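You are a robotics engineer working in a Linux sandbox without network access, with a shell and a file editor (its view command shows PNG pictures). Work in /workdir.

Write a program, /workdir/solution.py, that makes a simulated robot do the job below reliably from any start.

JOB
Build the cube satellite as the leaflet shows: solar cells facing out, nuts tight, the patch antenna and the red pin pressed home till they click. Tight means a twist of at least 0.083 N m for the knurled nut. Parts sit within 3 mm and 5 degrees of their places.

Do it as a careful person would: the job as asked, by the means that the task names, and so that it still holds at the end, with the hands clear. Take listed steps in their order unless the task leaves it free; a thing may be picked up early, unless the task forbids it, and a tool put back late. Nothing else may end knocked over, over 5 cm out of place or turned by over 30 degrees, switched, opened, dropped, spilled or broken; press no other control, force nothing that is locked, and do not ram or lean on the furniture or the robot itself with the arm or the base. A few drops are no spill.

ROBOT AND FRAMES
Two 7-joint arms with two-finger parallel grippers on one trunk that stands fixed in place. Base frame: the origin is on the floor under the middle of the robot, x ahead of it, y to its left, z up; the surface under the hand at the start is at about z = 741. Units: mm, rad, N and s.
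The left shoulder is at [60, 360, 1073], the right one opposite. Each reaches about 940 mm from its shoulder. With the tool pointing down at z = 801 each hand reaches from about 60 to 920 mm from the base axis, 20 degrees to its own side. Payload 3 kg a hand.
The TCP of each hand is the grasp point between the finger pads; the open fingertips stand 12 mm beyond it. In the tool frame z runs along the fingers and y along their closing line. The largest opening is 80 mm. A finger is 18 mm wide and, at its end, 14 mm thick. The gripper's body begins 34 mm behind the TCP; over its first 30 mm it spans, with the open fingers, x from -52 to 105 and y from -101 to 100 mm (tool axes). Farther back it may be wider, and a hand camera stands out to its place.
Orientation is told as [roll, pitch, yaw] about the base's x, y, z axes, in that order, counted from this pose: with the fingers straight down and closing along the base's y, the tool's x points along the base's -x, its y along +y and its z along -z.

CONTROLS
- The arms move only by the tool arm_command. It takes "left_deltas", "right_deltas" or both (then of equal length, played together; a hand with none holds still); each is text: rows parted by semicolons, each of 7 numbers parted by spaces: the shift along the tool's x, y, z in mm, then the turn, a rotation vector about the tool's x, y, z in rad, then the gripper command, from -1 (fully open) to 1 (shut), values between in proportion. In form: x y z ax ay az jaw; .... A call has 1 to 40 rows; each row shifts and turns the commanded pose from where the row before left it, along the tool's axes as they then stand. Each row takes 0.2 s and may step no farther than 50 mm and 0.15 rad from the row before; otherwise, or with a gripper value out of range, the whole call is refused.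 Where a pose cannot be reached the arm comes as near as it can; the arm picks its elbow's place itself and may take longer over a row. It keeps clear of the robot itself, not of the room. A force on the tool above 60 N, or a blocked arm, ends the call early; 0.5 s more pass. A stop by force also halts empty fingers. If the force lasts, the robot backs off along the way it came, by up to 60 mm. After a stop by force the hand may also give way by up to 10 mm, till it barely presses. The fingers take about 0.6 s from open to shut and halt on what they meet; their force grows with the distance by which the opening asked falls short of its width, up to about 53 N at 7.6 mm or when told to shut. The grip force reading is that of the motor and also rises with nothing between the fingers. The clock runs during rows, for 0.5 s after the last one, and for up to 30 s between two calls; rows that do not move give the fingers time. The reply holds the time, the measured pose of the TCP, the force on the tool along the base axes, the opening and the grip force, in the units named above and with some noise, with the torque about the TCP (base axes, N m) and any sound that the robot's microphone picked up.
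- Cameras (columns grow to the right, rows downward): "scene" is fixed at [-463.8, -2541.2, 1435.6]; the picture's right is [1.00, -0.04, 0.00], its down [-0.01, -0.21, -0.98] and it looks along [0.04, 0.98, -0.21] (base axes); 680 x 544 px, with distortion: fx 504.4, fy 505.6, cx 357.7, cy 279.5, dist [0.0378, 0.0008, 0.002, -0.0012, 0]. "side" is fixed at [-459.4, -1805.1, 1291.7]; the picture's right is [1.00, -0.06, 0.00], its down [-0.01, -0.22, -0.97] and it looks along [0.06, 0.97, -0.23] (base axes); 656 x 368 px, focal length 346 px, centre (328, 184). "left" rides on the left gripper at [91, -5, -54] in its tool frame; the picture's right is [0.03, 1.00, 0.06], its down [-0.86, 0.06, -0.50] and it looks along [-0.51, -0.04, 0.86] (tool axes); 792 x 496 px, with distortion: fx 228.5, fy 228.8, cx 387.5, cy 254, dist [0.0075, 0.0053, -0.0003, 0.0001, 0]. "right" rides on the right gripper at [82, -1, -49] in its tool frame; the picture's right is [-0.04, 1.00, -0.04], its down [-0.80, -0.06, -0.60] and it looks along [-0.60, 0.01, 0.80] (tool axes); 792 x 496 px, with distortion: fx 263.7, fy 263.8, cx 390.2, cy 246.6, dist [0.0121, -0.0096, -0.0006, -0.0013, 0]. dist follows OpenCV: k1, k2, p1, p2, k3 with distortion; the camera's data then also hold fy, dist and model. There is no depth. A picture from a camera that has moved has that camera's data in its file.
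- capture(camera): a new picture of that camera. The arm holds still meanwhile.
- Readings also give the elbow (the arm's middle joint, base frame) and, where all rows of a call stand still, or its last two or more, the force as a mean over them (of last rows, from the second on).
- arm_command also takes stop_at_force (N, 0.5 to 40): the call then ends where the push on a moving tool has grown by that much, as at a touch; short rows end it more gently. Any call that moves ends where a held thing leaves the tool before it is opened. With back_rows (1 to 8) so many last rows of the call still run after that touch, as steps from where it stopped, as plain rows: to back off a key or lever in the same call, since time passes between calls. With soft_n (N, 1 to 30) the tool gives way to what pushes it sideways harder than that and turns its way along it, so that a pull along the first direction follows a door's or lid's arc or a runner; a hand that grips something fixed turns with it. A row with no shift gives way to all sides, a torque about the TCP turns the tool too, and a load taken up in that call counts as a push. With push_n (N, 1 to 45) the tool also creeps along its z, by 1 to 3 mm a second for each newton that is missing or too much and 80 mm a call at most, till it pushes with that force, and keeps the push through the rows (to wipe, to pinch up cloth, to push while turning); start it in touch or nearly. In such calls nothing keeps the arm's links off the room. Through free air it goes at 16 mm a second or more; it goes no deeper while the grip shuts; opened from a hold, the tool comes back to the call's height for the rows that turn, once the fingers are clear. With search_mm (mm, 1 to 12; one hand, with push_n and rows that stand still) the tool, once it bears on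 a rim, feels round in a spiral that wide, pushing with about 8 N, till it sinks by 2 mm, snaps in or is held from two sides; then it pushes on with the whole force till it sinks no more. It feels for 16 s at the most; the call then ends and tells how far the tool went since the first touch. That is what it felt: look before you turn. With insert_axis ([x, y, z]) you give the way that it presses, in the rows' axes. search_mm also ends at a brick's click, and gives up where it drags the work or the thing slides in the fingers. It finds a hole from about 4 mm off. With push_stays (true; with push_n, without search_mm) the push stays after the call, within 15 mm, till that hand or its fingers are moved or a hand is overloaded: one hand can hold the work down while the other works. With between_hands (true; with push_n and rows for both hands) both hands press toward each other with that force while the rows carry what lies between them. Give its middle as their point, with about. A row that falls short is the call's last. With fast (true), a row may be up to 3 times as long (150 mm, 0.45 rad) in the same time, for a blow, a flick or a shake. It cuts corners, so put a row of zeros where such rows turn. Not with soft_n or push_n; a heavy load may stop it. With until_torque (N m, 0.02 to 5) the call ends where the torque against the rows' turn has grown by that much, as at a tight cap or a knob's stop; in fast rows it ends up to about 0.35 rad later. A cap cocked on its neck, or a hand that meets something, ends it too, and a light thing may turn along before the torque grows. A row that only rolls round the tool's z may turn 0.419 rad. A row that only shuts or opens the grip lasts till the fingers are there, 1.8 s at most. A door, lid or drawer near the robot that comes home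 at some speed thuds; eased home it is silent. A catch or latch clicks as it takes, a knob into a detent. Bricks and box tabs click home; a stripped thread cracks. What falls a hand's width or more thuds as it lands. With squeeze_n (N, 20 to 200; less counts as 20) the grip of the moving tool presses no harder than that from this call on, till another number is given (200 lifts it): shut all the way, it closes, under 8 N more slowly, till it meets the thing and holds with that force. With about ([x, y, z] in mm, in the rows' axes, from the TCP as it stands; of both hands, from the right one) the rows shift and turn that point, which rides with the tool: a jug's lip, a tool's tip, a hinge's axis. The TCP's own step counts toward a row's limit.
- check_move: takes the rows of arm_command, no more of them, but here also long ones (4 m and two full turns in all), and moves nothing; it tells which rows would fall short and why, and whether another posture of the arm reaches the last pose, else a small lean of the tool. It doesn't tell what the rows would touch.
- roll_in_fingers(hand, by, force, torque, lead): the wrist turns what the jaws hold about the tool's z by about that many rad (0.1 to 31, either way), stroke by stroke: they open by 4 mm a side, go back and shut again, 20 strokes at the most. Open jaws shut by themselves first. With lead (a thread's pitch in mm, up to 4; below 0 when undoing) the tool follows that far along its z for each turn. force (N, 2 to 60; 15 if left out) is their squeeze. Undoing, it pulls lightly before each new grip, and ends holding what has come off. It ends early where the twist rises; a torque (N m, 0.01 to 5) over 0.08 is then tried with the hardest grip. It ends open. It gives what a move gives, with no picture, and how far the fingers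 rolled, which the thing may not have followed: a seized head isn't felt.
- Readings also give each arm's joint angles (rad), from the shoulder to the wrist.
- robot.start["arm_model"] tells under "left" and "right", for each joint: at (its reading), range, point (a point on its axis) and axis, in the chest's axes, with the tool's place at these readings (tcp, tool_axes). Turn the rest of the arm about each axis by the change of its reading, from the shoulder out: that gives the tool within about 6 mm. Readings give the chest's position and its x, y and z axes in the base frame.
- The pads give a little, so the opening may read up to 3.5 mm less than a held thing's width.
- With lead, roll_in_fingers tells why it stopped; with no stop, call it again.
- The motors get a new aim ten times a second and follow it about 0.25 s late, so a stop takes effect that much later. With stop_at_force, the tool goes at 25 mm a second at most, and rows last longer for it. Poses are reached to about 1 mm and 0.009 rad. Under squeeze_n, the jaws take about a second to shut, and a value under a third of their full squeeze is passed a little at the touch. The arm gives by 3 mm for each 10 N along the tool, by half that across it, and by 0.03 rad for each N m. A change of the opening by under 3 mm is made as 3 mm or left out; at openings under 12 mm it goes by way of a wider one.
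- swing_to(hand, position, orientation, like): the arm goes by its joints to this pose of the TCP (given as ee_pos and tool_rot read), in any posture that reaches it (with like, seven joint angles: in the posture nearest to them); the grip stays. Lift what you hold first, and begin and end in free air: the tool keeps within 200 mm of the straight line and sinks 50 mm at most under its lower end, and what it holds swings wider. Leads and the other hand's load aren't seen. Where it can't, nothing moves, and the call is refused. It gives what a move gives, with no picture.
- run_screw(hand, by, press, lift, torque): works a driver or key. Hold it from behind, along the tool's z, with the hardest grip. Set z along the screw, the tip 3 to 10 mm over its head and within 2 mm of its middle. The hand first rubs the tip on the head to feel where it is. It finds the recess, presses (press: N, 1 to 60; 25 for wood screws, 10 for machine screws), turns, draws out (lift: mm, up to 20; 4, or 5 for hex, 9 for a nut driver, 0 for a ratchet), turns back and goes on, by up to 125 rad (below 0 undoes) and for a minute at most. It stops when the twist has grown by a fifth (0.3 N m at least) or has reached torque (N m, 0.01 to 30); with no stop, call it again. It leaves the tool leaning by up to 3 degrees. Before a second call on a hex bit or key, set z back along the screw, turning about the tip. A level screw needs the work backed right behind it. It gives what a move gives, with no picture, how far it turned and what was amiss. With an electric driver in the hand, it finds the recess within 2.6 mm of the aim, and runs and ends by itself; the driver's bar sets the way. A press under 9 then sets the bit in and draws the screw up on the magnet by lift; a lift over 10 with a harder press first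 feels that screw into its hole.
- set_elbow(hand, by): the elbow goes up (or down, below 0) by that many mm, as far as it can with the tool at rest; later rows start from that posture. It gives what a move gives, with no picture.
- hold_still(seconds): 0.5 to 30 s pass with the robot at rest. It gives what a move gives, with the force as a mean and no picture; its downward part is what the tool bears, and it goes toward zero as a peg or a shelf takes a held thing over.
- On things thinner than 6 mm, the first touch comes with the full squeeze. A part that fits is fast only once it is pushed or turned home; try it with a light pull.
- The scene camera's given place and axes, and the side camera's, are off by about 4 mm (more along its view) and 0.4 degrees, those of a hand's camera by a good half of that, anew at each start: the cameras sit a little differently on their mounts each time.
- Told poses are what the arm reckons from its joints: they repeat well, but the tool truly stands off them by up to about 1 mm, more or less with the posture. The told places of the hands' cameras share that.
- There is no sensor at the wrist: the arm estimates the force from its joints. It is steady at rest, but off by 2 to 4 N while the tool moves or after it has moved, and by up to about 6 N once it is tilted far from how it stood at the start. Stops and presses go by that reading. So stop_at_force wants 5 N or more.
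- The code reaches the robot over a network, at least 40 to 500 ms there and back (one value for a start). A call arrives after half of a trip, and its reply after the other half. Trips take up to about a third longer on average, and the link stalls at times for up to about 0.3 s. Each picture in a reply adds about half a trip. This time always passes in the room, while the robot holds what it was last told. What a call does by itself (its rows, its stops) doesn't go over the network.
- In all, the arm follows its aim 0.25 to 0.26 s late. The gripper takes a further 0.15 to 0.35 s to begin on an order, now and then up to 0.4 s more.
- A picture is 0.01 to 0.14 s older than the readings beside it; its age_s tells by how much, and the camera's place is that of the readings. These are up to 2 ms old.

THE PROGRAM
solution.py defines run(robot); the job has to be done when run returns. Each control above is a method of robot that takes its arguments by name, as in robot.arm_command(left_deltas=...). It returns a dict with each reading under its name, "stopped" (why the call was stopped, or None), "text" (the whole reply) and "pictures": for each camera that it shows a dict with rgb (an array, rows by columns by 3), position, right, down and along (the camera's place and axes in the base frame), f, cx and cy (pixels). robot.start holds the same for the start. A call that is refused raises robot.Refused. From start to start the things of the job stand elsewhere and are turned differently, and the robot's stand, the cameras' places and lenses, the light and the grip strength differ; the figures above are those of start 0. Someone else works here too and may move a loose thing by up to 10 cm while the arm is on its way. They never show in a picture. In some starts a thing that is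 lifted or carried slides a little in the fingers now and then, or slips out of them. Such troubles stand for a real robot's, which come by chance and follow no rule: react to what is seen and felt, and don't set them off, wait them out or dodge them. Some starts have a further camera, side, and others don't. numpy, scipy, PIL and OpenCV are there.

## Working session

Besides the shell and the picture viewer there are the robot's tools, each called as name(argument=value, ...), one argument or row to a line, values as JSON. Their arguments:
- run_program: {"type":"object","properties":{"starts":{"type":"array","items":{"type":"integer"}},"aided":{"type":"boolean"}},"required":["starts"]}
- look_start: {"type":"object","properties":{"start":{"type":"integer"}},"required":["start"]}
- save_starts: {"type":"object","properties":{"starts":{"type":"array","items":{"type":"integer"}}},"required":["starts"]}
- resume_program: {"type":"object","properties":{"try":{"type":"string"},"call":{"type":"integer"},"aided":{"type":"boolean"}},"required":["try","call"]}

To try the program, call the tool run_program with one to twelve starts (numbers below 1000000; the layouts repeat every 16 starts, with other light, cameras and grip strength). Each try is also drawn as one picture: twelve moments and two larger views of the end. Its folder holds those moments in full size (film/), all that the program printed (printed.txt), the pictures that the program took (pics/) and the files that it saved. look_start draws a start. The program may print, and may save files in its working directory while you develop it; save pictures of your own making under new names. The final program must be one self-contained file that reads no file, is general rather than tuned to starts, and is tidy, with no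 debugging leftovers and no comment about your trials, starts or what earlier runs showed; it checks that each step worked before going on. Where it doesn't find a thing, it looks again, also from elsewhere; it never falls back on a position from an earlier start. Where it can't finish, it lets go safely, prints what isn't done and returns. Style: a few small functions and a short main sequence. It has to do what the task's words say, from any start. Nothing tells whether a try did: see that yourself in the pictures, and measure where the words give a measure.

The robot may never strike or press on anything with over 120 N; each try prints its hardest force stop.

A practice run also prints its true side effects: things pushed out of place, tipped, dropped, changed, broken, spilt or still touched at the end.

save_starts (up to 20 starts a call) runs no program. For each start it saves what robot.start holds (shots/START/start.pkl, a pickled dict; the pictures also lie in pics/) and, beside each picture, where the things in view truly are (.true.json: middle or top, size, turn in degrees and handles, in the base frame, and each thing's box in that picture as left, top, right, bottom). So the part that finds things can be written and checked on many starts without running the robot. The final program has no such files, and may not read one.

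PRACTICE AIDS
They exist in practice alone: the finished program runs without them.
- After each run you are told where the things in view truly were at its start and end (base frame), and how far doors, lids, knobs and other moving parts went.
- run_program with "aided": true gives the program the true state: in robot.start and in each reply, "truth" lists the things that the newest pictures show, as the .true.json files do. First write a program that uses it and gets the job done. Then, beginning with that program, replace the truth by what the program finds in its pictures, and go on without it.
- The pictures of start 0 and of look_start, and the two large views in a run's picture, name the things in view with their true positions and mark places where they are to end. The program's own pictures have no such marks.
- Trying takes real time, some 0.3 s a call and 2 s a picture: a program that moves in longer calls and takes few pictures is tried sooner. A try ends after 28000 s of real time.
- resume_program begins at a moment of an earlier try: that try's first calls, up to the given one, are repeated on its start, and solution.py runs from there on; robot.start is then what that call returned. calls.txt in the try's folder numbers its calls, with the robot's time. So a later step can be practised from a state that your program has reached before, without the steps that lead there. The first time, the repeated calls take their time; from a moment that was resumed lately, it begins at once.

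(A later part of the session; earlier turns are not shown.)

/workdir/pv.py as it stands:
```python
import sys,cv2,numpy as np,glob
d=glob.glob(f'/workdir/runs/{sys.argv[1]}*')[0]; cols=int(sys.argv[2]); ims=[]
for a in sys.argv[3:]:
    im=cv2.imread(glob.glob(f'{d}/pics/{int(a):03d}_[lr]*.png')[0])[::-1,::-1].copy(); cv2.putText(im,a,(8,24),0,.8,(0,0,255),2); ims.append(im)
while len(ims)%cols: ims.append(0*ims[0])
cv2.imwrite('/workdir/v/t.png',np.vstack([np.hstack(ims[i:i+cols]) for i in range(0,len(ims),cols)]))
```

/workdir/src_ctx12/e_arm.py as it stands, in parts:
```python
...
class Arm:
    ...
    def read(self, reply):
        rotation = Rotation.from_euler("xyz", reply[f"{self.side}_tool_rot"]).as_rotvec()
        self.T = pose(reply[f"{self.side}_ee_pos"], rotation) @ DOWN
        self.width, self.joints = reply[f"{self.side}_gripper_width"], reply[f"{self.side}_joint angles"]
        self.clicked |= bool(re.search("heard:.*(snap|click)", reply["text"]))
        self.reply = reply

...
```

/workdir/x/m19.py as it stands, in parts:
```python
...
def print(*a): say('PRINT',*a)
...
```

View /workdir/runs/047_start130/film.png

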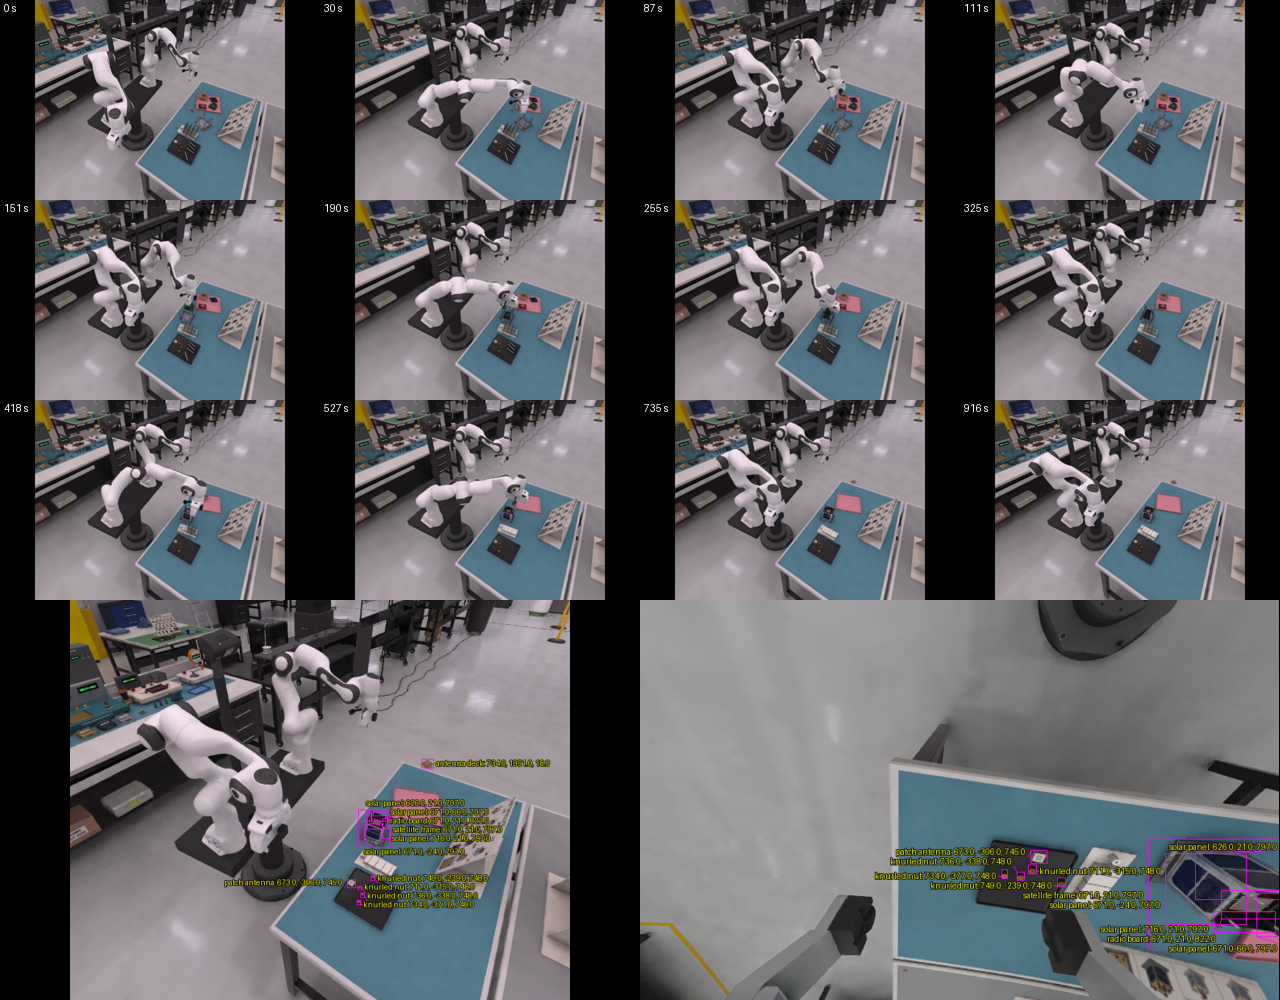

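```bash
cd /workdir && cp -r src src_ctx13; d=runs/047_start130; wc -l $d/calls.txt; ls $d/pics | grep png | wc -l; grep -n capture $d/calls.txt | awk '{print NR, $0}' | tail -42
```

```text
323 runs/047_start130/calls.txt
86
41 170:170 377.2 s capture
42 172:172 381.8 s capture
43 182:182 407.7 s capture
44 190:190 433.1 s capture
45 192:192 437.9 s capture
46 200:200 455.7 s capture
47 206:206 475.9 s capture
48 208:208 479.6 s capture
49 218:218 503.0 s capture
50 224:224 526.7 s capture
51 226:226 530.3 s capture
52 237:237 561.3 s capture
53 245:245 576.4 s capture
54 249:249 584.9 s capture
55 255:255 596.8 s capture
56 257:257 599.4 s capture
57 260:260 605.5 s capture
58 262:262 607.9 s capture
59 265:265 644.0 s capture
60 267:267 646.6 s capture
61 270:270 652.5 s capture
62 272:272 655.0 s capture
63 275:275 690.5 s capture
64 277:277 692.9 s capture
65 280:280 698.9 s capture
66 282:282 701.1 s capture
67 285:285 737.8 s capture
68 287:287 740.8 s capture
69 290:290 747.1 s capture
70 292:292 749.7 s capture
71 295:295 782.4 s capture
72 297:297 785.0 s capture
73 300:300 791.5 s capture
74 302:302 794.7 s capture
75 305:305 827.4 s capture
76 307:307 829.9 s capture
77 310:310 835.7 s capture
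78 312:312 838.1 s capture
79 315:315 872.9 s capture
80 317:317 875.5 s capture
81 320:320 881.4 s capture
82 322:322 884.5 s capture
```

```bash
cd /workdir && d=runs/047_start130; sed -n 236,258p $d/calls.txt; ls $d/pics | grep png | sed -n 54,62p; python3 pv.py 047_start130 2 53 54 55 56
```

```text
236 561.2 s arm_command
237 561.3 s capture
238 562.6 s arm_command
239 564.5 s arm_command
240 566.4 s arm_command
241 572.2 s arm_command
242 573.6 s arm_command
243 574.9 s arm_command
244 576.3 s arm_command
245 576.4 s capture
246 578.5 s arm_command
247 581.5 s arm_command
248 584.7 s arm_command
249 584.9 s capture
250 586.7 s arm_command
251 588.5 s arm_command
252 590.7 s arm_command
253 593.6 s arm_command
254 596.6 s arm_command
255 596.8 s capture
256 599.2 s arm_command
257 599.4 s capture
258 602.6 s arm_command
262_right.png
264_left.png
276_right.png
284_right.png
288_left.png
295_left.png
297_left.png
300_right.png
302_right.pngTraceback (most recent call last):
  File "/workdir/pv.py", line 4, in <module>
    im=cv2.imread(glob.glob(f'{d}/pics/{int(a):03d}_[lr]*.png')[0])[::-1,::-1].copy(); cv2.putText(im,a,(8,24),0,.8,(0,0,255),2); ims.append(im)
                  ~~~~~~~~~~~~~~~~~~~~~~~~~~~~~~~~~~~~~~~~~~~~~^^^
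IndexError: list index out of range
```

View /workdir/v/t.png

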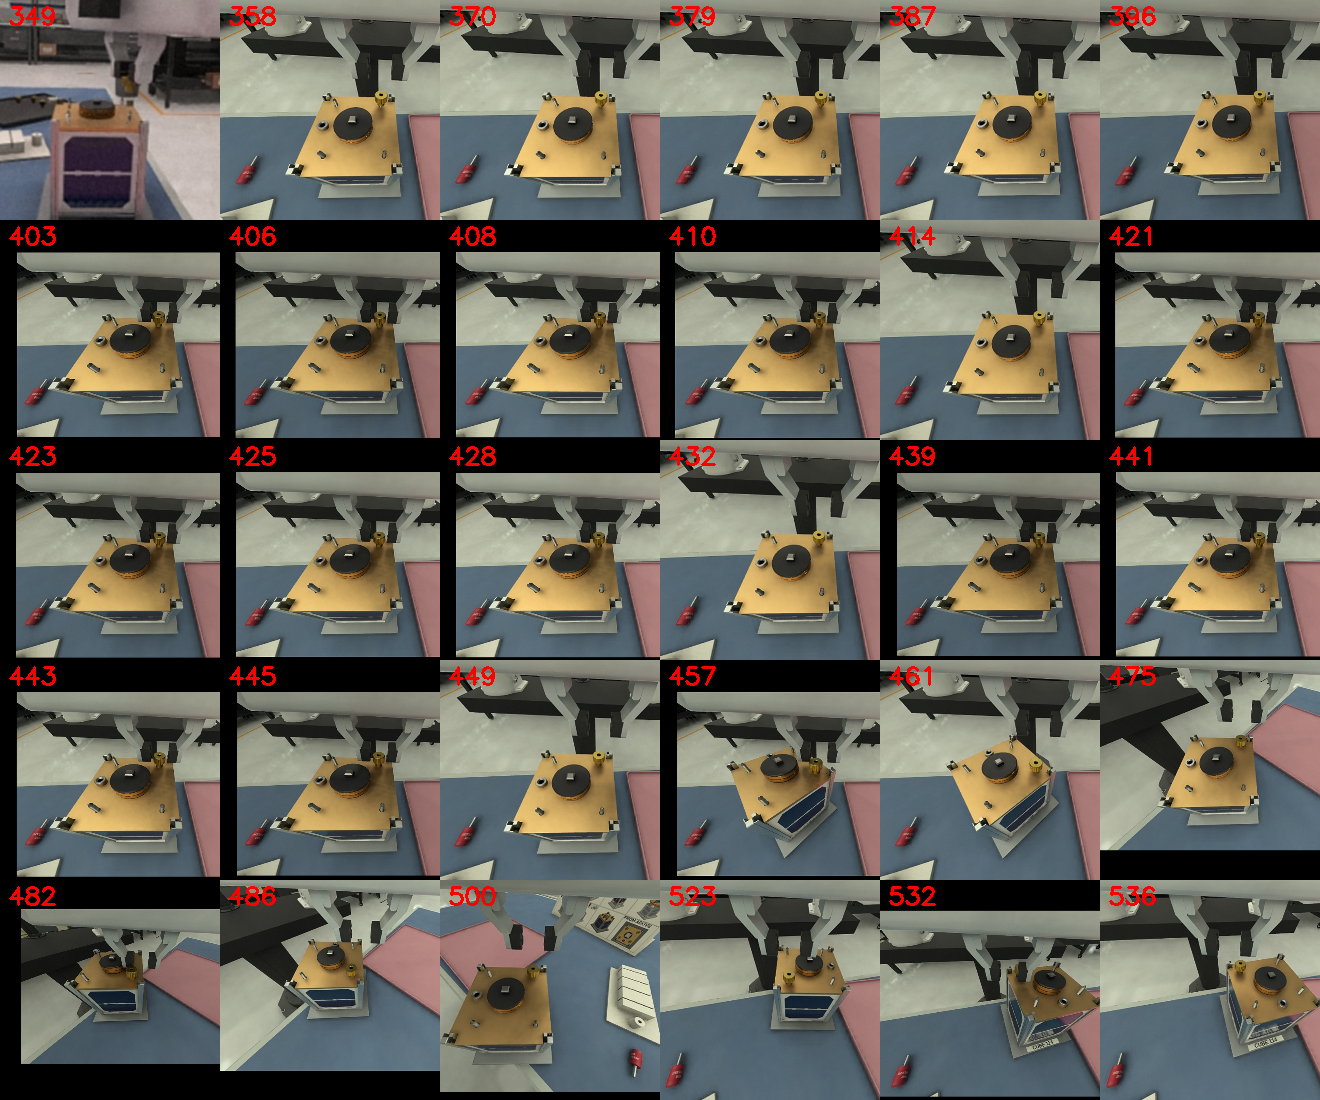

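```bash
cd /workdir && python3 pv.py 047_start130 2 284 288 295 297
```

```text
(no output)
```

View /workdir/v/t.png

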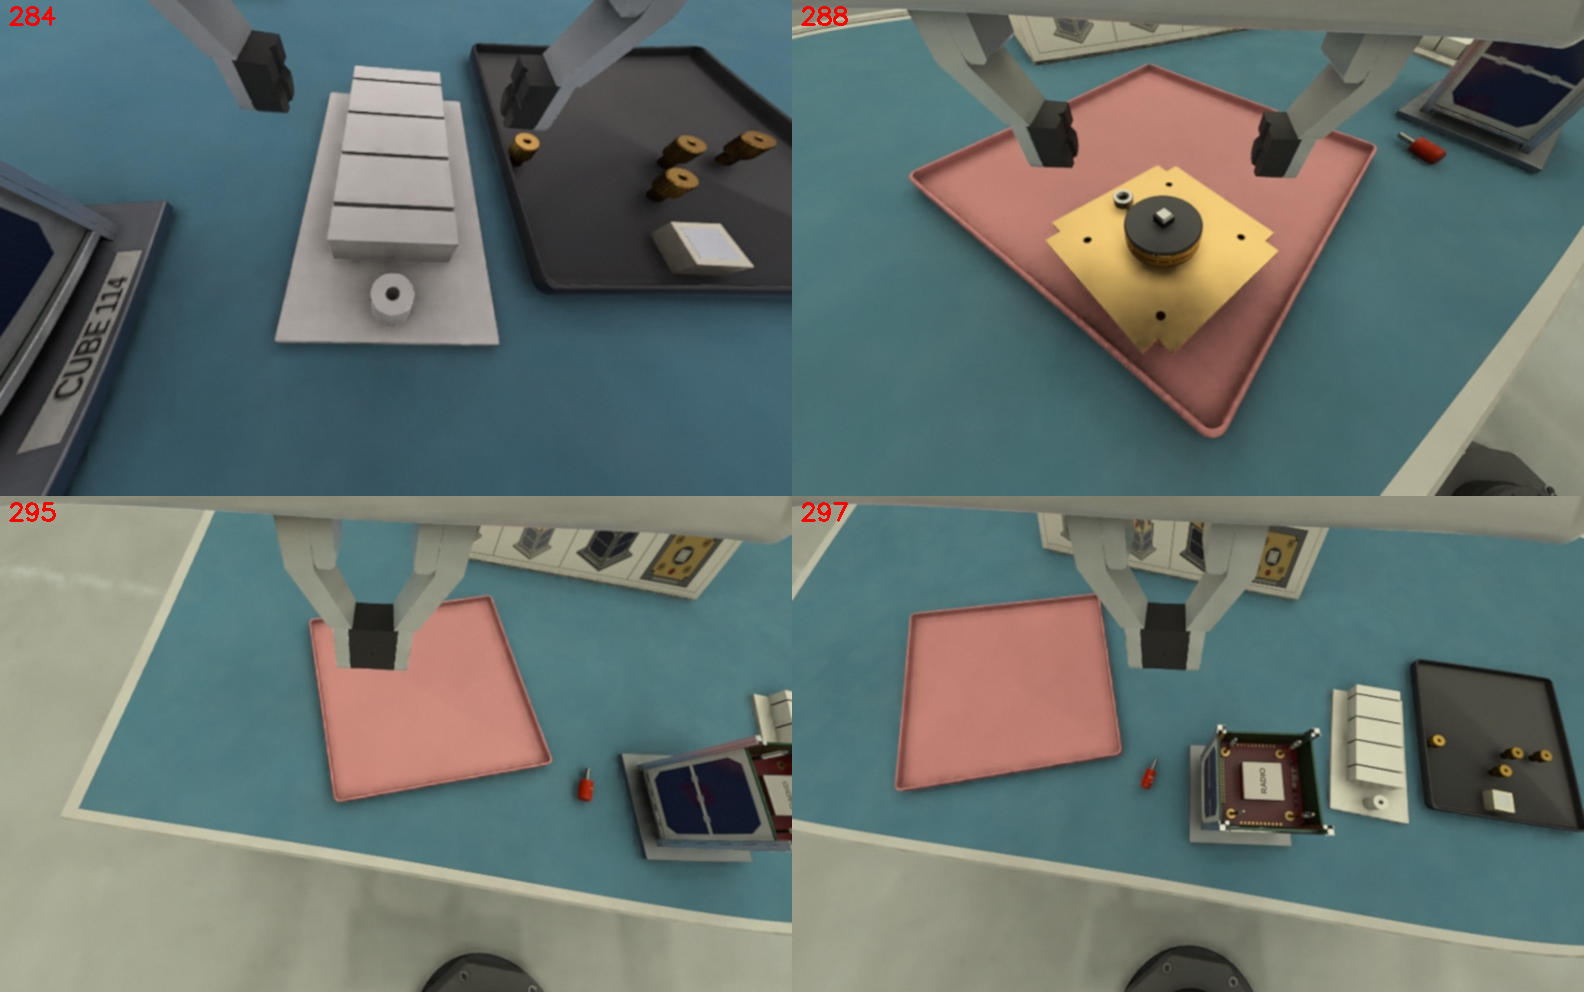

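```bash
cd /workdir && cat x/log.py; grep -l "slipped" runs/0[34]*/log.txt | wc -l; f=$(grep -l "slipped" runs/04[2-5]*/log.txt | head -1); grep -n -B8 -A14 "slipped" $f | cut -c1-220 | head -50
```

```text
# ---- development wrapper: logs calls, views and fits; saves/restores state for resume
import pickle,base64,zlib,traceback,sys,time as _time
np.set_printoptions(suppress=True,precision=2,linewidth=200)
KINDS={k.name:k for k in(FRAME,PANEL,*LOOSE_KINDS)}|dict(enumerate(FALLEN))
LOG={'views':[],'fits':[]}; _out=[]; NCALL=[0]; TRUTH=[[]]
def say(*a): _out.append(' '.join(str(x) for x in a))
class Spy:
    def __init__(s,r): s.r=r; s.start=r.start; s.Refused=r.Refused
    def __getattr__(s,name):
        def call(**kw):
            r=getattr(s.r,name)(**kw); NCALL[0]+=1; s.last=r
            if r.get('truth'): TRUTH[0]=r['truth']
            if name!='capture':
                side=kw.get('hand') or('left' if 'left_deltas' in kw else 'right'); o={k:v for k,v in kw.items() if 'deltas' not in k and k!='hand'}
                extra=[l for l in r['text'].split('\n') if l and not l.startswith(('left_','right_','time_s','chest','truth','left joints allow','right joints allow'))]
                say('#%d'%NCALL[0],side[0],name[:4],o or '',np.array(r[side+'_ee_pos']),'F',np.array(r[side+'_wrist_force']),'Tz',r[side+'_ft_torque'][2],'w',r[side+'_gripper_width'],r[side+'_finger_force'],'q%.1f,%.1f'%tuple(r[side+'_joint angles'][1:3]),' | '.join(extra)[:400].replace('the force on the tool changed by as much as was asked; the commanded pose now lies on the row\'s line, as far along as the tool got','FORCE'))
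            return r
        return call
_view_of=Arm.view_of
def view_of(self,reply):
    v=_view_of(self,reply); v.id=len(LOG['views']); p=dict(reply['pictures'][self.side]); p['rgb']=cv2.imencode('.jpg',np.ascontiguousarray(p['rgb'][...,::-1]),[cv2.IMWRITE_JPEG_QUALITY,96,cv2.IMWRITE_JPEG_SAMPLING_FACTOR,cv2.IMWRITE_JPEG_SAMPLING_FACTOR_444])[1]
    LOG['views'].append(dict(pic=p,side=self.side,tool=v.tool,width=self.width,call=NCALL[0],truth=reply.get('truth'),lens=self.lens)); say('#%d'%NCALL[0],'view',v.id,self.side); return v
Arm.view_of=view_of
_fit=fit
def pack(t): return dict(kind=FALLEN.index(t.kind) if t.kind in FALLEN else t.kind.name if t.kind else None,T=t.T.copy(),scale=t.scale,support=t.support,shape=None if t.kind and t.shape is t.kind.shape else(t.shape.edges,t.shape.boxes))
def unpack(d):
    k=KINDS.get(d['kind']); s=Shape()
    if d['shape'] is None: s=k.shape
    else: s.edges,s.boxes=d['shape']
    return Thing(s,d['T'],d['scale'],k,d['support'])
def fit(thing,views,*a,**kw):
    r=_fit(thing,views,*a,**kw); f=sys._getframe(1)
    while f.f_code.co_name.startswith(('<','best_of')): f=f.f_back
    who=f.f_code.co_name
    if not who.startswith(('find','sightings')):
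        e=inv(thing.T)@r.T; LOG['fits'].append(dict(who=who,given=pack(thing),thing=pack(r),views=[v.id for v in views],others=[pack(t) for t in views[-1].others[1:]]))
        say('   fit',len(LOG['fits'])-1,who,r.kind.name if r.kind else '',[v.id for v in views],'sup %.2f'%r.support,'at',r.T[:3,3],'%.1f'%np.degrees(yaw_of(r.T)),'moved',e[:3,3],np.degrees(turn_of(e)))
    return r
Arm.call_number=NCALL
STATES={}
def keep(b,label):
    B=b.bench; d={k:v for k,v in B.__dict__.items() if k not in('frame','loose','used')}
    if d.get('ground') is not None: d['ground']=d['ground'].astype(np.int16)
    STATES[NCALL[0]]=zlib.compress(pickle.dumps(dict(label=label,frame=pack(B.frame),loose=[pack(t) for t in B.loose],used=[pack(t) for t in B.used],rest=d,own={k:v for k,v in b.__dict__.items() if k not in('robot','bench','arms','grip')},arms=[{k:getattr(a,k) for k in('lens','aim','mount','opening')} for a in b.arms])))
    say('=== STATE',label,'call',NCALL[0],'t',b.arms[0].reply['time_s'],b.arms[1].reply['time_s'],'real %.0f'%(_time.time()-_T0))
def begin(robot):
    robot=Spy(robot)
    if not STATE: return Builder(robot)
    NCALL[0],s=min(((c,pickle.loads(zlib.decompress(base64.b64decode(z)))) for c,z in STATE),key=lambda x:sum(norm(a['aim'][:3,3]-robot.start[k+'_ee_pos']) for a,k in zip(x[1]['arms'],('left','right'))))
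    robot.start=dict(robot.start,pictures={k:dict(rgb=np.zeros((8,8,3),np.uint8),position=Z,right=X,down=Y,along=Z,f=1,cx=0,cy=0) for k in('left','right')})
    b=Builder(robot); B=b.bench; B.frame=unpack(s['frame']); B.table=B.frame.T[2,3]; B.__dict__.update(s['rest']); B.loose=[unpack(t) for t in s['loose']]; B.used=[Thing(KINDS[k].shape,np.eye(4),1,KINDS[k]) if isinstance(k,str) else unpack(k) for k in s['used']]; b.__dict__.update(s.get('own',{}))
    for a,d in zip(b.arms,s['arms']): a.__dict__.update(d)
    return b
def truth(*names):
    for t in TRUTH[0]:
        if any(n in t['name'] for n in names): say('   true',t['name'],t['centre'],t['yaw'],t['tilt'],t['foot_top_z'])
_T0=_time.time()
def run(robot):
    try: main(begin(robot))
    except Exception: say(traceback.format_exc()[-900:]); _print(_out[-1][-200:])
    open('log.txt','w').write('\n'.join(_out)+'\n'); pickle.dump(LOG,open('log.pkl','wb')); pickle.dump(STATES,open('states.pkl','wb'))
14
622-#241 l arm_  [841.5 411.1 842.9] F [ 0.7 -2.5 -0.8] Tz -0.01 w 73.0 0.0 q1.1,0.2 
623-#242 view 56 left
624-   fit 313 follow antenna deck [56] sup 0.76 at [840.28 411.52 752.8 ] -49.3 moved [-0.1  -1.3   0.55] [ 0.   -0.    0.08]
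625-   fit 314 follow antenna deck [56] sup 0.77 at [840.25 411.51 752.82] -49.3 moved [-0.11 -1.32  0.57] [ 0.   -0.    0.08]
626-#243 l arm_  [839.9 411.6 822.9] F [-1.1  0.  -1. ] Tz 0.0 w 50.9 0.0 q1.1,0.2 
627-#244 l arm_ {'stop_at_force': 10} [839.9 411.7 798.2] F [ 0.5 -1.3 -0.6] Tz -0.04 w 50.9 0.0 q1.1,0.2 
628-#245 l arm_ {'squeeze_n': 200} [839.8 411.7 798. ] F [ 1.1 -1.8 -0.7] Tz -0.07 w 41.3 43.0 q1.1,0.2 
629-#246 l arm_  [840.2 411.3 917.7] F [ 0.7 -0.3 -0.9] Tz 0.12 w 0.0 33.4 q1.0,0.2 stopped in row 4 (left hand): the held thing left the tool; the commanded pose is now the measured one
630:PRINT Trouble: a thing slipped from the fingers
631-#247 l arm_  [710.1 408.  992.2] F [-1.3 -0.5  0.6] Tz -0.06 w 0.0 33.7 q0.6,0.2 
632-#248 view 57 left
633-#249 l arm_  [ 705.7  128.3 1010.2] F [-0.4  0.2  0.2] Tz 0.0 w 0.0 33.6 q0.8,0.3 
634-#250 view 58 left
635-#251 l arm_  [ 419.7  480.5 1078.5] F [-0.2 -1.2 -0.6] Tz 0.13 w 0.0 33.5 q-0.5,-0.0 
636-#252 r arm_  [ 696.6 -287.2  987.8] F [-1.2  0.1 -1.2] Tz -0.2 w 79.7 0.1 q0.6,-0.4 
637-#253 view 59 right
638-#254 r arm_  [ 682.3  -11.3 1007.4] F [-1.6 -1.8 -1.2] Tz -0.21 w 79.7 0.1 q0.9,-0.2 
639-#255 view 60 right
640-#256 r arm_  [ 423.2 -479.2 1080.6] F [-1.3  1.2  0.3] Tz -0.09 w 79.7 0.1 q-0.6,-0.6 
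641-#257 l arm_  [836.5 411.1 842.7] F [-0.9 -1.4 -0.4] Tz 0.03 w 72.5 0.1 q1.0,0.1 
642-#258 view 61 left
643-   fit 315 follow antenna deck [61] sup 0.77 at [835.21 409.2  752.87] -55.1 moved [ 0.28 -0.74  0.73] [ 0.   -0.   -1.73]
644-   fit 316 follow antenna deck [61] sup 0.77 at [835.2  409.18 752.89] -55.1 moved [ 0.29 -0.76  0.74] [ 0.   -0.   -1.75]
```

```bash
cd /workdir && cat > s1.py <<'E'
import glob,re
for f in sorted(glob.glob('runs/0[2-4]*/log.txt')):
    if '046_' in f: continue
    L=open(f).read().split('\n')
    for i,l in enumerate(L):
        if 'left the tool' in l:
            before=[x for x in L[:i] if re.search(r'fit \d+ (follow|panel_in_slot)',x) and 'frame' not in x][-1:]
            g=[x for x in L[:i] if 'squeeze_n' in x][-1:]
            name=re.search(r'fit \d+ \S+ ([a-z ]+)',before[0]).group(1) if before else '?'
            after=[x for x in L[i:] if re.search(r'fit \d+ follow '+name,x)][:1]
            print(f[5:17],name,'| grip',re.search(r'w [\d.]+ [\d.]+',g[0]).group(0) if g else '', '| from',re.search(r'at (\[.*?\])',before[0]).group(1),'| lost at',re.search(r'\[.*?\]',l).group(0),re.search(r'row \d+',l).group(0),'| next',re.search(r'at (\[.*?\])',after[0]).group(1) if after else None)
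E
python3 s1.py; sed -n 1,198p src/d_parts.py | grep -n "Kind(" 
```

```text
026_start33/ spacer bar  | grip w 5.3 36.1 | from [ 769.75 -269.61  753.62] | lost at [ 756.5 -227.9  932.2] row 7 | next [ 782.57 -231.69  753.63]
027_start33/ radio board  | grip w 36.6 36.1 | from [699.85 310.98 753.48] | lost at [700.2 310.5 891. ] row 4 | next [702.95 307.73 753.47]
029_start38/ red pin  | grip w 64.4 38.6 | from [ 621.75 -130.04  750.06] | lost at [650.5  80.9 907. ] row 5 | next [ 621.04 -130.74  750.01]
029_start38/ antenna deck  | grip w 37.7 39.2 | from [763.75 366.14 754.29] | lost at [763.7 366.6 898. ] row 3 | next [762.62 367.34 754.23]
029_start39/ battery board  | grip w 36.3 53.0 | from [660.97 322.76 742.64] | lost at [660.  300.8 915.4] row 6 | next [660.17 318.35 742.58]
029_start39/ red pin  | grip w 11.7 52.7 | from [ 718.72 -531.49  738.81] | lost at [673.6 -77.2 955.5] row 25 | next [ 554.71 -147.    738.76]
029_start40/ battery board  | grip w 38.4 38.0 | from [776.5  228.8  743.33] | lost at [776.6 228.8 880.3] row 4 | next [777.6  229.78 743.32]
029_start42/ rack  | grip w 69.3 40.0 | from [ 728.95 -116.63  732.07] | lost at [665.   68.2 897.1] row 15 | next None
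029_start43/ knurled nut  | grip w 14.4 45.9 | from [ 774.85 -341.36  753.59] | lost at [649.4 -19.  932.1] row 14 | next [ 783.12 -303.99  753.56]
029_start44/ spacer bar  | grip w 5.1 34.5 | from [ 814.08 -236.24  741.14] | lost at [ 797.6 -230.5  804.4] row 6 | next [ 620.   -180.    737.16]
030_start51/ rack  | grip w 67.0 51.0 | from [ 756.68 -106.92  747.73] | lost at [738.1 123.6 896.7] row 6 | next [ 754.97 -108.07  747.73]
034_start53/ battery board  | grip w 38.0 62.4 | from [791.28 274.48 754.24] | lost at [790.9 274.7 925.8] row 5 | next [791.97 275.46 754.19]
034_start53/ antenna deck  | grip w 39.6 61.9 | from [770.51 393.34 754.38] | lost at [770.3 393.  953.7] row 5 | next [770.19 393.63 754.31]
037_start59/ rack  | grip w 1.2 30.9 | from [ 727.44 -131.04  750.28] | lost at [ 730.4 -131.4  946.9] row 3 | next [ 727.12 -131.    750.23]
037_start59/ rack  | grip w 1.2 30.8 | from [ 726.98 -130.77  750.33] | lost at [ 764.8 -129.8  984.3] row 4 | next [ 726.09 -130.8   750.29]
038_start68/ radio board  | grip w 34.9 34.5 | from [597.55 287.12 736.13] | lost at [597.  287.  908.8] row 5 | next [599.25 286.51 736.09]
038_start68/ knurled nut  | grip w 13.7 34.7 | from [ 740.01 -299.92  735.97] | lost at [662.2  62.2 913.2] row 14 | next [ 767.2  -336.73  736.19]
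039_start68/ knurled nut  | grip w 14.0 18.0 | from [ 721.83 -246.38  735.91] | lost at [616.2  91.2 861.3] row 23 | next None
039_start68/ knurled nut  | grip w 14.0 17.8 | from [ 721.83 -246.38  735.91] | lost at [580.7  89.7 861.6] row 35 | next None
039_start72/ red pin  | grip w 42.7 30.8 | from [617.2  -81.9  739.76] | lost at [617.  -80.6 912.5] row 35 | next [620.16 -80.37 739.83]
170:FRAME = Kind("frame", 1, frame_shape(), 11, (4, 1), grey, 1.46 * CORNERS,
173:RACK = Kind("rack", 1, rack_shape(0), 3, (1, 1), white, spots((-44, -22, 22, 44), (-84, -72)),
175:BATTERY = Kind("battery board", 1, battery_shape(), 2, (4, 1), tinted(GREEN, 1.0), CORNERS,
177:COMPUTER = Kind("computer board", 1, chip_shape(29.3, 17.9, 17.9, True), 2, (4, 1), tinted(BLUE, 1.04), CORNERS,
179:RADIO = Kind("radio board", 1, chip_shape(10.8, 18.8, 19.8, False), 2, (4, 1), tinted(RED, 1.2), CORNERS,
181:DECK = Kind("antenna deck", 1, deck_shape(), 30, (4, 1), gold, CORNERS, [(0, 0, 33, yaw, 42.4) for yaw in ROUND[3:10]])
183:SPACER = Kind("spacer bar", 4, spacer_shape(), 25, (2, 2), grey, spots([0], range(-20, 21, 5)),
185:PANEL = Kind("solar panel", 4, panel_shape(), 94, (2, 1), tinted(GREEN, 1.08), spots(range(-40, 41, 8), [0]), [(0, 0, 81, 0, 2)])
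186:NUT = Kind("knurled nut", 4, nut_shape(), 17, (36, 36), gold, spots((-3, 3), (-3, 3)), [(0, 0, 10.5, yaw, 16) for yaw in ROUND])
187:PATCH = Kind("patch antenna", 1, patch_shape(), 12, (4, 4), white, spots((-9, 0, 9), (-9, 0, 9)),
189:PIN = Kind("red pin", 1, pin_shape(), 7, (1, 1), tinted(RED, 1.6), spots((-18, -12, -6, 0), (-3, 3)),
192:UPTURNED_NUT = Kind(NUT.name, 4, upturned_nut_shape(), 13, (36, 36), gold, spots((-4, 4), (-4, 4)),
194:LYING_NUT = Kind(NUT.name, 4, lying_nut_shape(), 8, (10, 1), gold, spots((-3, 3), (-2, 2)),
196:LYING_SPACER = Kind(SPACER.name, 4, lying_spacer_shape(), 7, (2, 2), grey, spots((-5, 5), (-18, 0, 18)),Traceback (most recent call last):
  File "/workdir/s1.py", line 11, in <module>
    print(f[5:17],name,'| grip',re.search(r'w [\d.]+ [\d.]+',g[0]).group(0) if g else '', '| from',re.search(r'at (\[.*?\])',before[0]).group(1),'| lost at',re.search(r'\[.*?\]',l).group(0),re.search(r'row \d+',l).group(0),'| next',re.search(r'at (\[.*?\])',after[0]).group(1) if after else None)
                                                                                                                             ~~~~~~^^^
IndexError: list index out of range
```

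```bash
cd /workdir && grep -c " roll " runs/03[4-9]*/log.txt runs/04*/log.txt | grep -v ":0"; grep -n -B6 -A8 " roll " runs/040*68*/log.txt | cut -c1-420 | head -70; cat x/m17.py
```

```text
runs/034_start53/log.txt:16
runs/034_start54/log.txt:10
runs/034_start55/log.txt:24
runs/034_start56/log.txt:20
runs/035_start54/log.txt:4
runs/039_start68/log.txt:4
runs/040_start68/log.txt:24
runs/040_start79/log.txt:23
runs/040_start80/log.txt:26
736-#304 view 63 right
737-   fit 361 follow frame [63] sup 0.78 at [621.14  98.21 731.32] 7.4 moved [-0.04  0.02 -0.09] [-0.   0.  -0.1]
738-   fit 362 follow frame [63] sup 0.78 at [621.14  98.21 731.32] 7.4 moved [-0.04  0.02 -0.09] [-0.   0.  -0.1]
739-#305 r arm_  [587.  121.8 876. ] F [ 0.3 -0.2 -0.6] Tz 0.02 w 20.9 0.1 q0.9,0.8 
740-#306 r arm_ {'stop_at_force': 10} [587.3 121.7 859.9] F [-0.3  1.1  0.8] Tz 0.13 w 20.9 0.0 q0.9,0.7 
741-#307 r arm_ {'squeeze_n': 20} [586.5 122.  859.9] F [0.2 0.6 0.7] Tz 0.07 w 14.0 18.4 q0.9,0.7 
742:#308 r roll {'by': 1.15, 'force': 20, 'torque': 0.13, 'lead': 0.75} [586.9 121.7 859.8] F [-0.5 -1.1 -0.3] Tz -0.06 w 24.1 0.0 q0.8,0.5 fingers rolled: 1.152 | strokes: 2
743-#309 r arm_  [586.6 121.7 859.9] F [ 0.2 -0.2 -0.2] Tz -0.01 w 21.2 0.2 q0.9,0.7 
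744-#310 r arm_ {'squeeze_n': 20} [586.7 122.1 859.6] F [ 0.   0.4 -0.6] Tz -0.01 w 21.2 0.0 q0.9,0.7 
745-#311 view 64 right
746-   fit 363 screw_on frame [64] sup 0.68 at [620.95  97.92 731.36] 7.4 moved [-0.23 -0.27  0.05] [-0.    0.    0.05]
747-#312 r arm_ {'squeeze_n': 20} [586.5 121.6 860.2] F [-0.7 -0.1  0.5] Tz 0.01 w 20.9 0.1 q0.9,0.7 
748-#313 view 65 right
749-   fit 364 screw_on frame [65] sup 0.67 at [620.72  97.72 731.47] 7.3 moved [-0.48 -0.44  0.15] [-0.    0.   -0.05]
750-#314 r arm_ {'squeeze_n': 20} [586.  122.3 860.5] F [-0.4  0.2 -0.2] Tz 0.06 w 20.9 0.0 q0.9,0.7 
--
759-#321 view 68 right
760-   fit 367 follow frame [68] sup 0.75 at [620.93  98.11 731.37] 7.6 moved [-0.22 -0.08  0.05] [-0.    0.    0.26]
761-   fit 368 follow frame [68] sup 0.77 at [620.9   98.11 731.37] 7.6 moved [-0.26 -0.07  0.05] [-0.    0.    0.25]
762-#322 r arm_  [586.6 122.4 876.3] F [-0.3  0.3 -0.2] Tz 0.08 w 21.2 0.0 q0.9,0.7 
763-#323 r arm_ {'stop_at_force': 10} [586.9 121.6 859.8] F [ 0.2 -0.3 -0.1] Tz 0.05 w 21.2 0.1 q0.9,0.7 
764-#324 r arm_ {'squeeze_n': 20} [586.8 121.7 859.9] F [ 0.2 -0.1 -0.1] Tz 0.03 w 14.4 18.9 q0.9,0.7 
765:#325 r roll {'by': 1.15, 'force': 25, 'torque': 0.13, 'lead': 0.75} [586.6 121.2 859.6] F [0.1 0.3 0.3] Tz 0.07 w 24.5 0.1 q0.8,0.4 fingers rolled: 1.152 | strokes: 2
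766-#326 r arm_  [586.1 122.4 860.3] F [-1.8  0.3 -0.2] Tz -0.02 w 21.2 0.0 q0.9,0.6 
767-#327 r arm_ {'squeeze_n': 20} [586.4 122.1 860.4] F [ 0.5 -0.6  1.6] Tz -0.13 w 20.9 0.1 q0.9,0.6 
768-#328 view 69 right
769-   fit 369 screw_on frame [69] sup 0.68 at [620.46  98.14 731.32] 7.2 moved [-0.43  0.09 -0.05] [-0.    0.   -0.41]
770-#329 r arm_ {'squeeze_n': 20} [585.7 122.7 860.8] F [-0.8 -0.2 -0.5] Tz 0.3 w 21.2 0.0 q0.9,0.6 
771-#330 view 70 right
772-   fit 370 screw_on frame [70] sup 0.68 at [620.32  98.35 731.32] 7.1 moved [-0.53  0.32 -0.05] [-0.    0.   -0.49]
773-#331 r arm_ {'squeeze_n': 20} [586.8 122.5 861.2] F [-0.2 -0.8  0.7] Tz 0.15 w 21.2 0.1 q0.9,0.6 
--
779-#336 view 72 right
780-   fit 372 follow frame [72] sup 0.73 at [620.43  98.69 731.34] 7.3 moved [-0.38  0.63 -0.03] [-0.    0.   -0.29]
781-   fit 373 follow frame [72] sup 0.73 at [620.39  98.73 731.35] 7.4 moved [-0.42  0.68 -0.02] [-0.    0.   -0.28]
782-#337 r arm_  [585.8 122.5 876.5] F [-0.4  0.4 -0.3] Tz -0.02 w 21.2 0.1 q0.8,0.6 
783-#338 r arm_ {'stop_at_force': 10} [586.5 122.5 860.1] F [0.3 0.  1.2] Tz 0.1 w 21.2 0.0 q0.9,0.6 
784-#339 r arm_ {'squeeze_n': 20} [586.5 122.5 860.2] F [0.1 0.1 1.2] Tz 0.07 w 14.4 18.0 q0.9,0.6 
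785:#340 r roll {'by': 1.15, 'force': 30, 'torque': 0.13, 'lead': 0.75} [586.2 122.  860. ] F [-0.2  0.4 -0.3] Tz 0.06 w 24.1 0.0 q0.8,0.4 fingers rolled: 1.152 | strokes: 2
786-#341 r arm_  [586.1 123.6 860.1] F [ 0.4 -0.3 -1. ] Tz 0.09 w 20.9 0.0 q0.9,0.6 
787-#342 r arm_ {'squeeze_n': 20} [586.4 122.6 860. ] F [ 0.4  0.  -0.6] Tz 0.08 w 21.2 0.0 q0.9,0.6 
788-#343 view 73 right
789-   fit 374 screw_on frame [73] sup 0.31 at [620.09  98.67 731.39] 7.3 moved [-0.34  0.03  0.05] [-0.  0. -0.]
790-#344 r arm_  [586.  123.  860.1] F [ 0.1 -0.3 -0.9] Tz 0.03 w 21.2 0.0 q0.9,0.6 
791-#345 r arm_  [586.7 123.4 898.9] F [ 0.4 -0.1  0.9] Tz 0.11 w 21.2 0.0 q0.8,0.6 
792-#346 r arm_  [586.3 122.6 897.6] F [-1.1 -0.8  0.5] Tz 0.05 w 21.2 0.0 q0.8,0.6 
793-#347 view 74 right
794-   fit 375 follow frame [74] sup 0.75 at [620.17  99.24 731.39] 6.9 moved [-0.19  0.58  0.06] [-0.    0.   -0.44]
795-   fit 376 follow frame [74] sup 0.74 at [620.16  99.28 731.42] 6.9 moved [-0.19  0.62  0.08] [-0.   -0.   -0.44]
796-#348 r arm_  [585.5 123.2 876.4] F [ 0.2 -0.6  0.4] Tz 0.1 w 21.2 0.0 q0.8,0.6 
797-#349 r arm_ {'stop_at_force': 10} [585.4 123.4 860.6] F [-0.4 -0.4  0.7] Tz 0.11 w 21.2 0.0 q0.9,0.6 
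798-#350 r arm_ {'squeeze_n': 20} [585.5 123.3 860.7] F [-0.6 -0.6  0.7] Tz 0.09 w 14.4 18.3 q0.9,0.6 
799:#351 r roll {'by': 1.15, 'force': 35, 'torque': 0.13, 'lead': 0.75} [585.8 123.8 860.5] F [-0.2 -0.1  0.7] Tz 0.04 w 23.0 0.0 q0.8,0.4 fingers rolled: 1.152 | strokes: 2
800-#352 r arm_  [586.4 123.3 859.9] F [-2.2 -0.5  0.1] Tz 0.19 w 20.2 0.0 q0.9,0.6 
801-#353 r arm_ {'squeeze_n': 20} [586.  123.1 860.7] F [-1.1  1.3 -0.8] Tz 0.01 w 20.9 0.0 q0.9,0.6 
802-#354 view 75 right
803-   fit 377 screw_on frame [75] sup 0.69 at [619.84  99.14 731.46] 6.6 moved [-0.34 -0.05  0.06] [-0.    0.   -0.27]
804-#355 r arm_ {'squeeze_n': 20} [586.3 123.2 860.3] F [-0.1  0.  -0.5] Tz 0.17 w 21.2 0.0 q0.9,0.6 
805-#356 view 76 right
806-   fit 378 screw_on frame [76] sup 0.70 at [620.33  98.96 731.5 ] 6.8 moved [ 0.13 -0.3   0.11] [-0.    0.   -0.08]
807-#357 r arm_ {'squeeze_n': 20} [586.8 123.3 860.7] F [0.2 0.1 0.2] Tz 0.11 w 21.2 0.0 q0.9,0.6 
--
816-#364 view 79 right
817-   fit 381 follow frame [79] sup 0.72 at [620.07  99.47 731.48] 6.9 moved [-0.07  0.24  0.09] [-0.   -0.   -0.06]
818-   fit 382 follow frame [79] sup 0.72 at [620.07  99.47 731.48] 6.9 moved [-0.07  0.24  0.09] [-0.   -0.   -0.06]
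819-#365 r arm_  [586.1 123.8 876.2] F [-0.4 -0.1 -0.1] Tz -0.05 w 21.2 0.0 q0.8,0.6 
820-#366 r arm_ {'stop_at_force': 10} [585.8 123.9 860.8] F [-0.9  0.4  0.4] Tz 0.21 w 21.2 0.0 q0.9,0.6 
821-#367 r arm_ {'squeeze_n': 20} [585.8 123.8 860.9] F [-0.3  0.2 -0.1] Tz 0.22 w 14.0 17.9 q0.9,0.6 
822:#368 r roll {'by': 1.15, 'force': 40, 'torque': 0.13, 'lead': 0.75} [585.8 123.7 860.8] F [-0.8 -0.6 -1. ] Tz 0.03 w 22.7 0.0 q0.8,0.5 fingers rolled: 0.314 | strokes: 2 | stopped: the twist at the wrist rose to the torque asked for
823-#369 r arm_  [586.2 123.8 860.7] F [ 0.1  0.3 -0.3] Tz 0.0 w 22.7 0.1 q0.9,0.6 
CAMS=[[497.7, 277.4], [484.1, 135.8], [500.7, 264.9]]
_screw=Builder.screw_on; REAL=[False]
Builder.screw_on=lambda b,n: _screw(b,n) if REAL[0] else None
_print=print
def print(*a): say('PRINT',*a)
def upset(b):
    B=b.bench
    def lay(parts):
        for h,part in product((6,11,16,22),parts):
            try: g=carry_to(B,b.arms,part,free_poses(B,b.arms,part)[:120]@pose(h*Z,1.1*Y))
            except Trouble: continue
            try: b.relocate(g)
            except Trouble as t: say('upset',t)
            return
        say('upset impossible')
    def look(): b.look_around(10); say('kinds',[(t.kind.name[:3],t.kind in FALLEN and 'F%d'%FALLEN.index(t.kind),int(100*t.support)) for t in B.loose])
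    lay(B.all_of(NUT)); lay([t for t in B.all_of(NUT) if t.T[2,2]>.9]); lay(B.all_of(SPACER)); look()
    lay([t for t in B.loose if t.kind is LYING_NUT]); look()
    keep(b,'upset')
def main(b):
    B=b.bench; cam=b.robot.start['pictures']['left']['position']; REAL[0]=any(abs(cam[0]-x)+abs(cam[1]-y)<.5 for x,y in CAMS)
    try:
        if not STATE:
            b.survey(); say('table',B.table,'size',B.scale*130,[a.lens[:3,3] for a in b.arms],[(t.kind.name[:4],int(100*t.support)) for t in B.loose]); keep(b,'survey')
        if not B.used: b.persist(b.arrange); keep(b,'arranged')
        if not REAL[0] and int(cam[0]*10)%4==0: print('UPSET'); upset(b)
        for i,step in list(enumerate(STEPS))[len(B.used):]:
            b.mount(step); truth(step.kind.name[-3:],'frame'); keep(b,'step%d'%i)
            if i==17 and not REAL[0] and rack_is_away(B) and not grip_to(B,b.arms,B.rack,B.rack_home): print('rack left'); continue
            with suppress(Failure): b.persist(b.put_rack_back)
        print('done'); _print('done')
    except (Trouble,Failure) as e: print('STOPPED',e); _print('STOPPED',e)
    b.finish()
```

```bash
cd /workdir && sed -n 335,400p runs/047_start132/calls.txt | tr '\n' ';'; cat pc.py; cat dev.py | head -60
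```

```text
335 844.0 s arm_command;336 857.0 s arm_command;337 858.2 s arm_command;338 859.5 s arm_command;339 861.5 s arm_command;340 861.8 s capture;341 864.2 s arm_command;342 865.9 s arm_command;343 868.1 s arm_command;344 881.4 s arm_command;345 882.6 s arm_command;346 883.9 s arm_command;347 885.9 s arm_command;348 886.2 s capture;349 888.7 s arm_command;350 890.4 s arm_command;351 892.4 s arm_command;352 899.5 s roll_in_fingers;353 902.2 s arm_command;354 906.3 s arm_command;355 906.6 s capture;356 910.8 s arm_command;357 911.1 s capture;358 915.5 s arm_command;359 915.9 s capture;360 920.5 s arm_command;361 920.8 s capture;362 922.6 s arm_command;363 923.9 s arm_command;364 925.9 s arm_command;365 926.2 s capture;366 928.6 s arm_command;367 930.3 s arm_command;368 932.1 s arm_command;369 939.3 s roll_in_fingers;370 942.0 s arm_command;371 945.8 s arm_command;372 946.1 s capture;373 950.3 s arm_command;374 950.6 s capture;375 955.0 s arm_command;376 955.3 s capture;377 959.7 s arm_command;378 960.1 s capture;379 961.9 s arm_command;380 963.1 s arm_command;381 965.1 s arm_command;382 965.5 s capture;383 967.9 s arm_command;384 969.6 s arm_command;385 971.6 s arm_command;386 978.5 s roll_in_fingers;387 981.1 s arm_command;388 985.2 s arm_command;389 985.5 s capture;390 989.9 s arm_command;391 990.2 s capture;392 994.6 s arm_command;393 994.9 s capture;394 999.7 s arm_command;395 1000.2 s capture;396 1002.0 s arm_command;397 1003.2 s arm_command;398 1005.2 s arm_command;399 1005.6 s capture;400 1007.9 s arm_command;# pc.py RUN cols x y z r picnums : crops of clean-run pictures around a point
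import sys,cv2,numpy as np,glob,json
from dev import View
d=glob.glob(f'/workdir/runs/{sys.argv[1]}*')[0]; cols=int(sys.argv[2]); p=np.array([*map(float,sys.argv[3:6])]); r=float(sys.argv[6]); ims=[]; n=1320//cols
for a in sys.argv[7:]:
    f=glob.glob(f'{d}/pics/{int(a):03d}_[lr]*.png')[0]; im=cv2.imread(f); j=json.load(open(f[:-3]+'json')); v=View({**j,'rgb':im},np.eye(4))
    u=v.pixels(p[None])[0]; h=r*j['f']/((p-v.T[:3,3])@v.T[:3,2])
    M=np.array([[-2*h/n,0,u[0]+h],[0,-2*h/n,u[1]+h]]); c=cv2.warpAffine(im,M,(n,n),flags=cv2.WARP_INVERSE_MAP|cv2.INTER_CUBIC)
    cv2.putText(c,a,(8,24),0,.8,(0,0,255),2); ims.append(c)
while len(ims)%cols: ims.append(0*ims[0])
cv2.imwrite('/workdir/v/t.png',np.vstack([np.hstack(ims[i:i+cols]) for i in range(0,len(ims),cols)]))
import glob,pickle,json,sys,os
for _f in sorted(glob.glob('/workdir/src/*.py')): exec(compile(open(_f).read(),_f,'exec'))
np.set_printoptions(suppress=True,precision=3,linewidth=200)
from vis0 import loadp,save,grid
def told_tool(r,side):
    T=shift(*r[side+'_ee_pos']); T[:3,:3]=Rotation.from_euler('xyz',r[side+'_tool_rot']).as_matrix(); return T@DOWN
def mount_of(start,side):
    return inv(told_tool(start,side))@View(start['pictures'][side],np.eye(4)).told
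def mkview(f,lens,mount,opening=80):
    v=View(loadp(f),lens); v.others=[Thing(hand_shape(opening),v.told@inv(mount))]; return v
def overlay(v,things,z=3,size=None,marks=True):
    uvs=[v.outline(t,[o for o in things if o is not t]) for t in things]
    al=np.vstack([u[1] for u in uvs])
    if len(al)==0: return np.zeros((size or 100,size or 100,3),np.uint8)
    c=(al.min(0)+al.max(0))/2; h=(al.max(0)-al.min(0)).max()/2+8
    if size: z=size/(2*h)
    n=int(round(2*h*z)); M=np.array([[-z,0,(c[0]+h)*z],[0,-z,(c[1]+h)*z]])
    im=cv2.warpAffine(np.ascontiguousarray(v.rgb),M,(size or n,size or n),flags=cv2.INTER_CUBIC)
    for _,uv,nr in uvs:
        if not len(uv) or not marks: continue
        o,w=v.edges_near(uv,nr,1.5)
        for p,a,b in zip(uv@M[:,:2].T+M[:,2],o,w):
            cv2.circle(im,(int(p[0]*8),int(p[1]*8)),8,(0,255,0) if abs(a)<.8 and b>.4 else (255,0,0),-1,cv2.LINE_AA,3)
    return im
def ortho(v,T,xs,ys,z,res,gridmm=10):
    u,w=np.meshgrid(np.arange(xs[0],xs[1],1/res),np.arange(ys[1],ys[0],-1/res))
    uv=v.pixels(apply(T,np.stack([u,w,u*0+z],-1))).astype(np.float32)
    im=cv2.remap(np.ascontiguousarray(v.rgb),uv[...,0],uv[...,1],cv2.INTER_CUBIC)
    if gridmm:
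        for x in np.arange(np.ceil(xs[0]/gridmm)*gridmm,xs[1],gridmm):
            for y in np.arange(np.ceil(ys[0]/gridmm)*gridmm,ys[1],gridmm):
                cv2.drawMarker(im,(int(round((x-xs[0])*res)),int(round((ys[1]-y)*res))),(255,0,0) if x or y else (255,255,0),0,4)
    return im
def load(n):
    d=pickle.load(open(glob.glob(f'/workdir/runs/00[89]_start{n}/data.pkl')[0],'rb'))
    d['lens']={s:np.eye(4) for s in('left','right')}; d['V']={}
    for k,p in d['pics'].items():
        s=k.split('_')[0]; v=View(p,d['lens'][s]); v.tool=v.told@inv(d['mount'][s]); v.others=[Thing(hand_shape(80),v.tool)]; d['V'][k]=v
    d['get']=lambda name:[t for t in d['truth'] if name in t['name']]
    return d
STARTS=[17,18,19,20,21,22,23,24,25,27,28,29,30,31]
def tpose(t): return shift(*t['centre'][:2],t['foot_top_z'][0])@spin(np.radians(t['yaw']))
KINDS={k.name:k for k in(FRAME,PANEL,*LOOSE_KINDS)}|dict(enumerate(FALLEN))
def pack(t): return dict(kind=FALLEN.index(t.kind) if t.kind in FALLEN else t.kind.name if t.kind else None,T=t.T.copy(),scale=t.scale,support=t.support,shape=None if t.kind and t.shape is t.kind.shape else(t.shape.edges,t.shape.boxes))
def unpack(d):
    k=KINDS.get(d['kind']); s=Shape()
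    if d['shape'] is None: s=k.shape
    else: s.edges,s.boxes=d['shape']
    return Thing(s,d['T'].copy(),d['scale'],k,d['support'])
def fake_arms():
    out=[]
    for side,sg in(('left',1),('right',-1)):
        a=Arm.__new__(Arm); a.side,a.sign,a.shoulder=side,sg,np.array([60,360.*sg,1073]); out.append(a)
    return out
def cached_bench(n):
    s=pickle.load(open('/workdir/benches.pkl','rb'))[n]; B=Bench(); B.bare,B.mat=s['bare'],s['mat']; B.frame=unpack(s['frame']); B.table=B.frame.T[2,3]; B.frame.shape=frame_shape(); B.loose=[unpack(t) for t in s['loose']]; B.map_trays(); B.rack.shape=rack_shape(0); B.rack_home=B.rack.T; return B
def runlog(prefix):
    L=pickle.load(open(glob.glob(f'/workdir/runs/{prefix}*/log.pkl')[0],'rb')); cache={}
    def view(i):
        if i not in cache:
```

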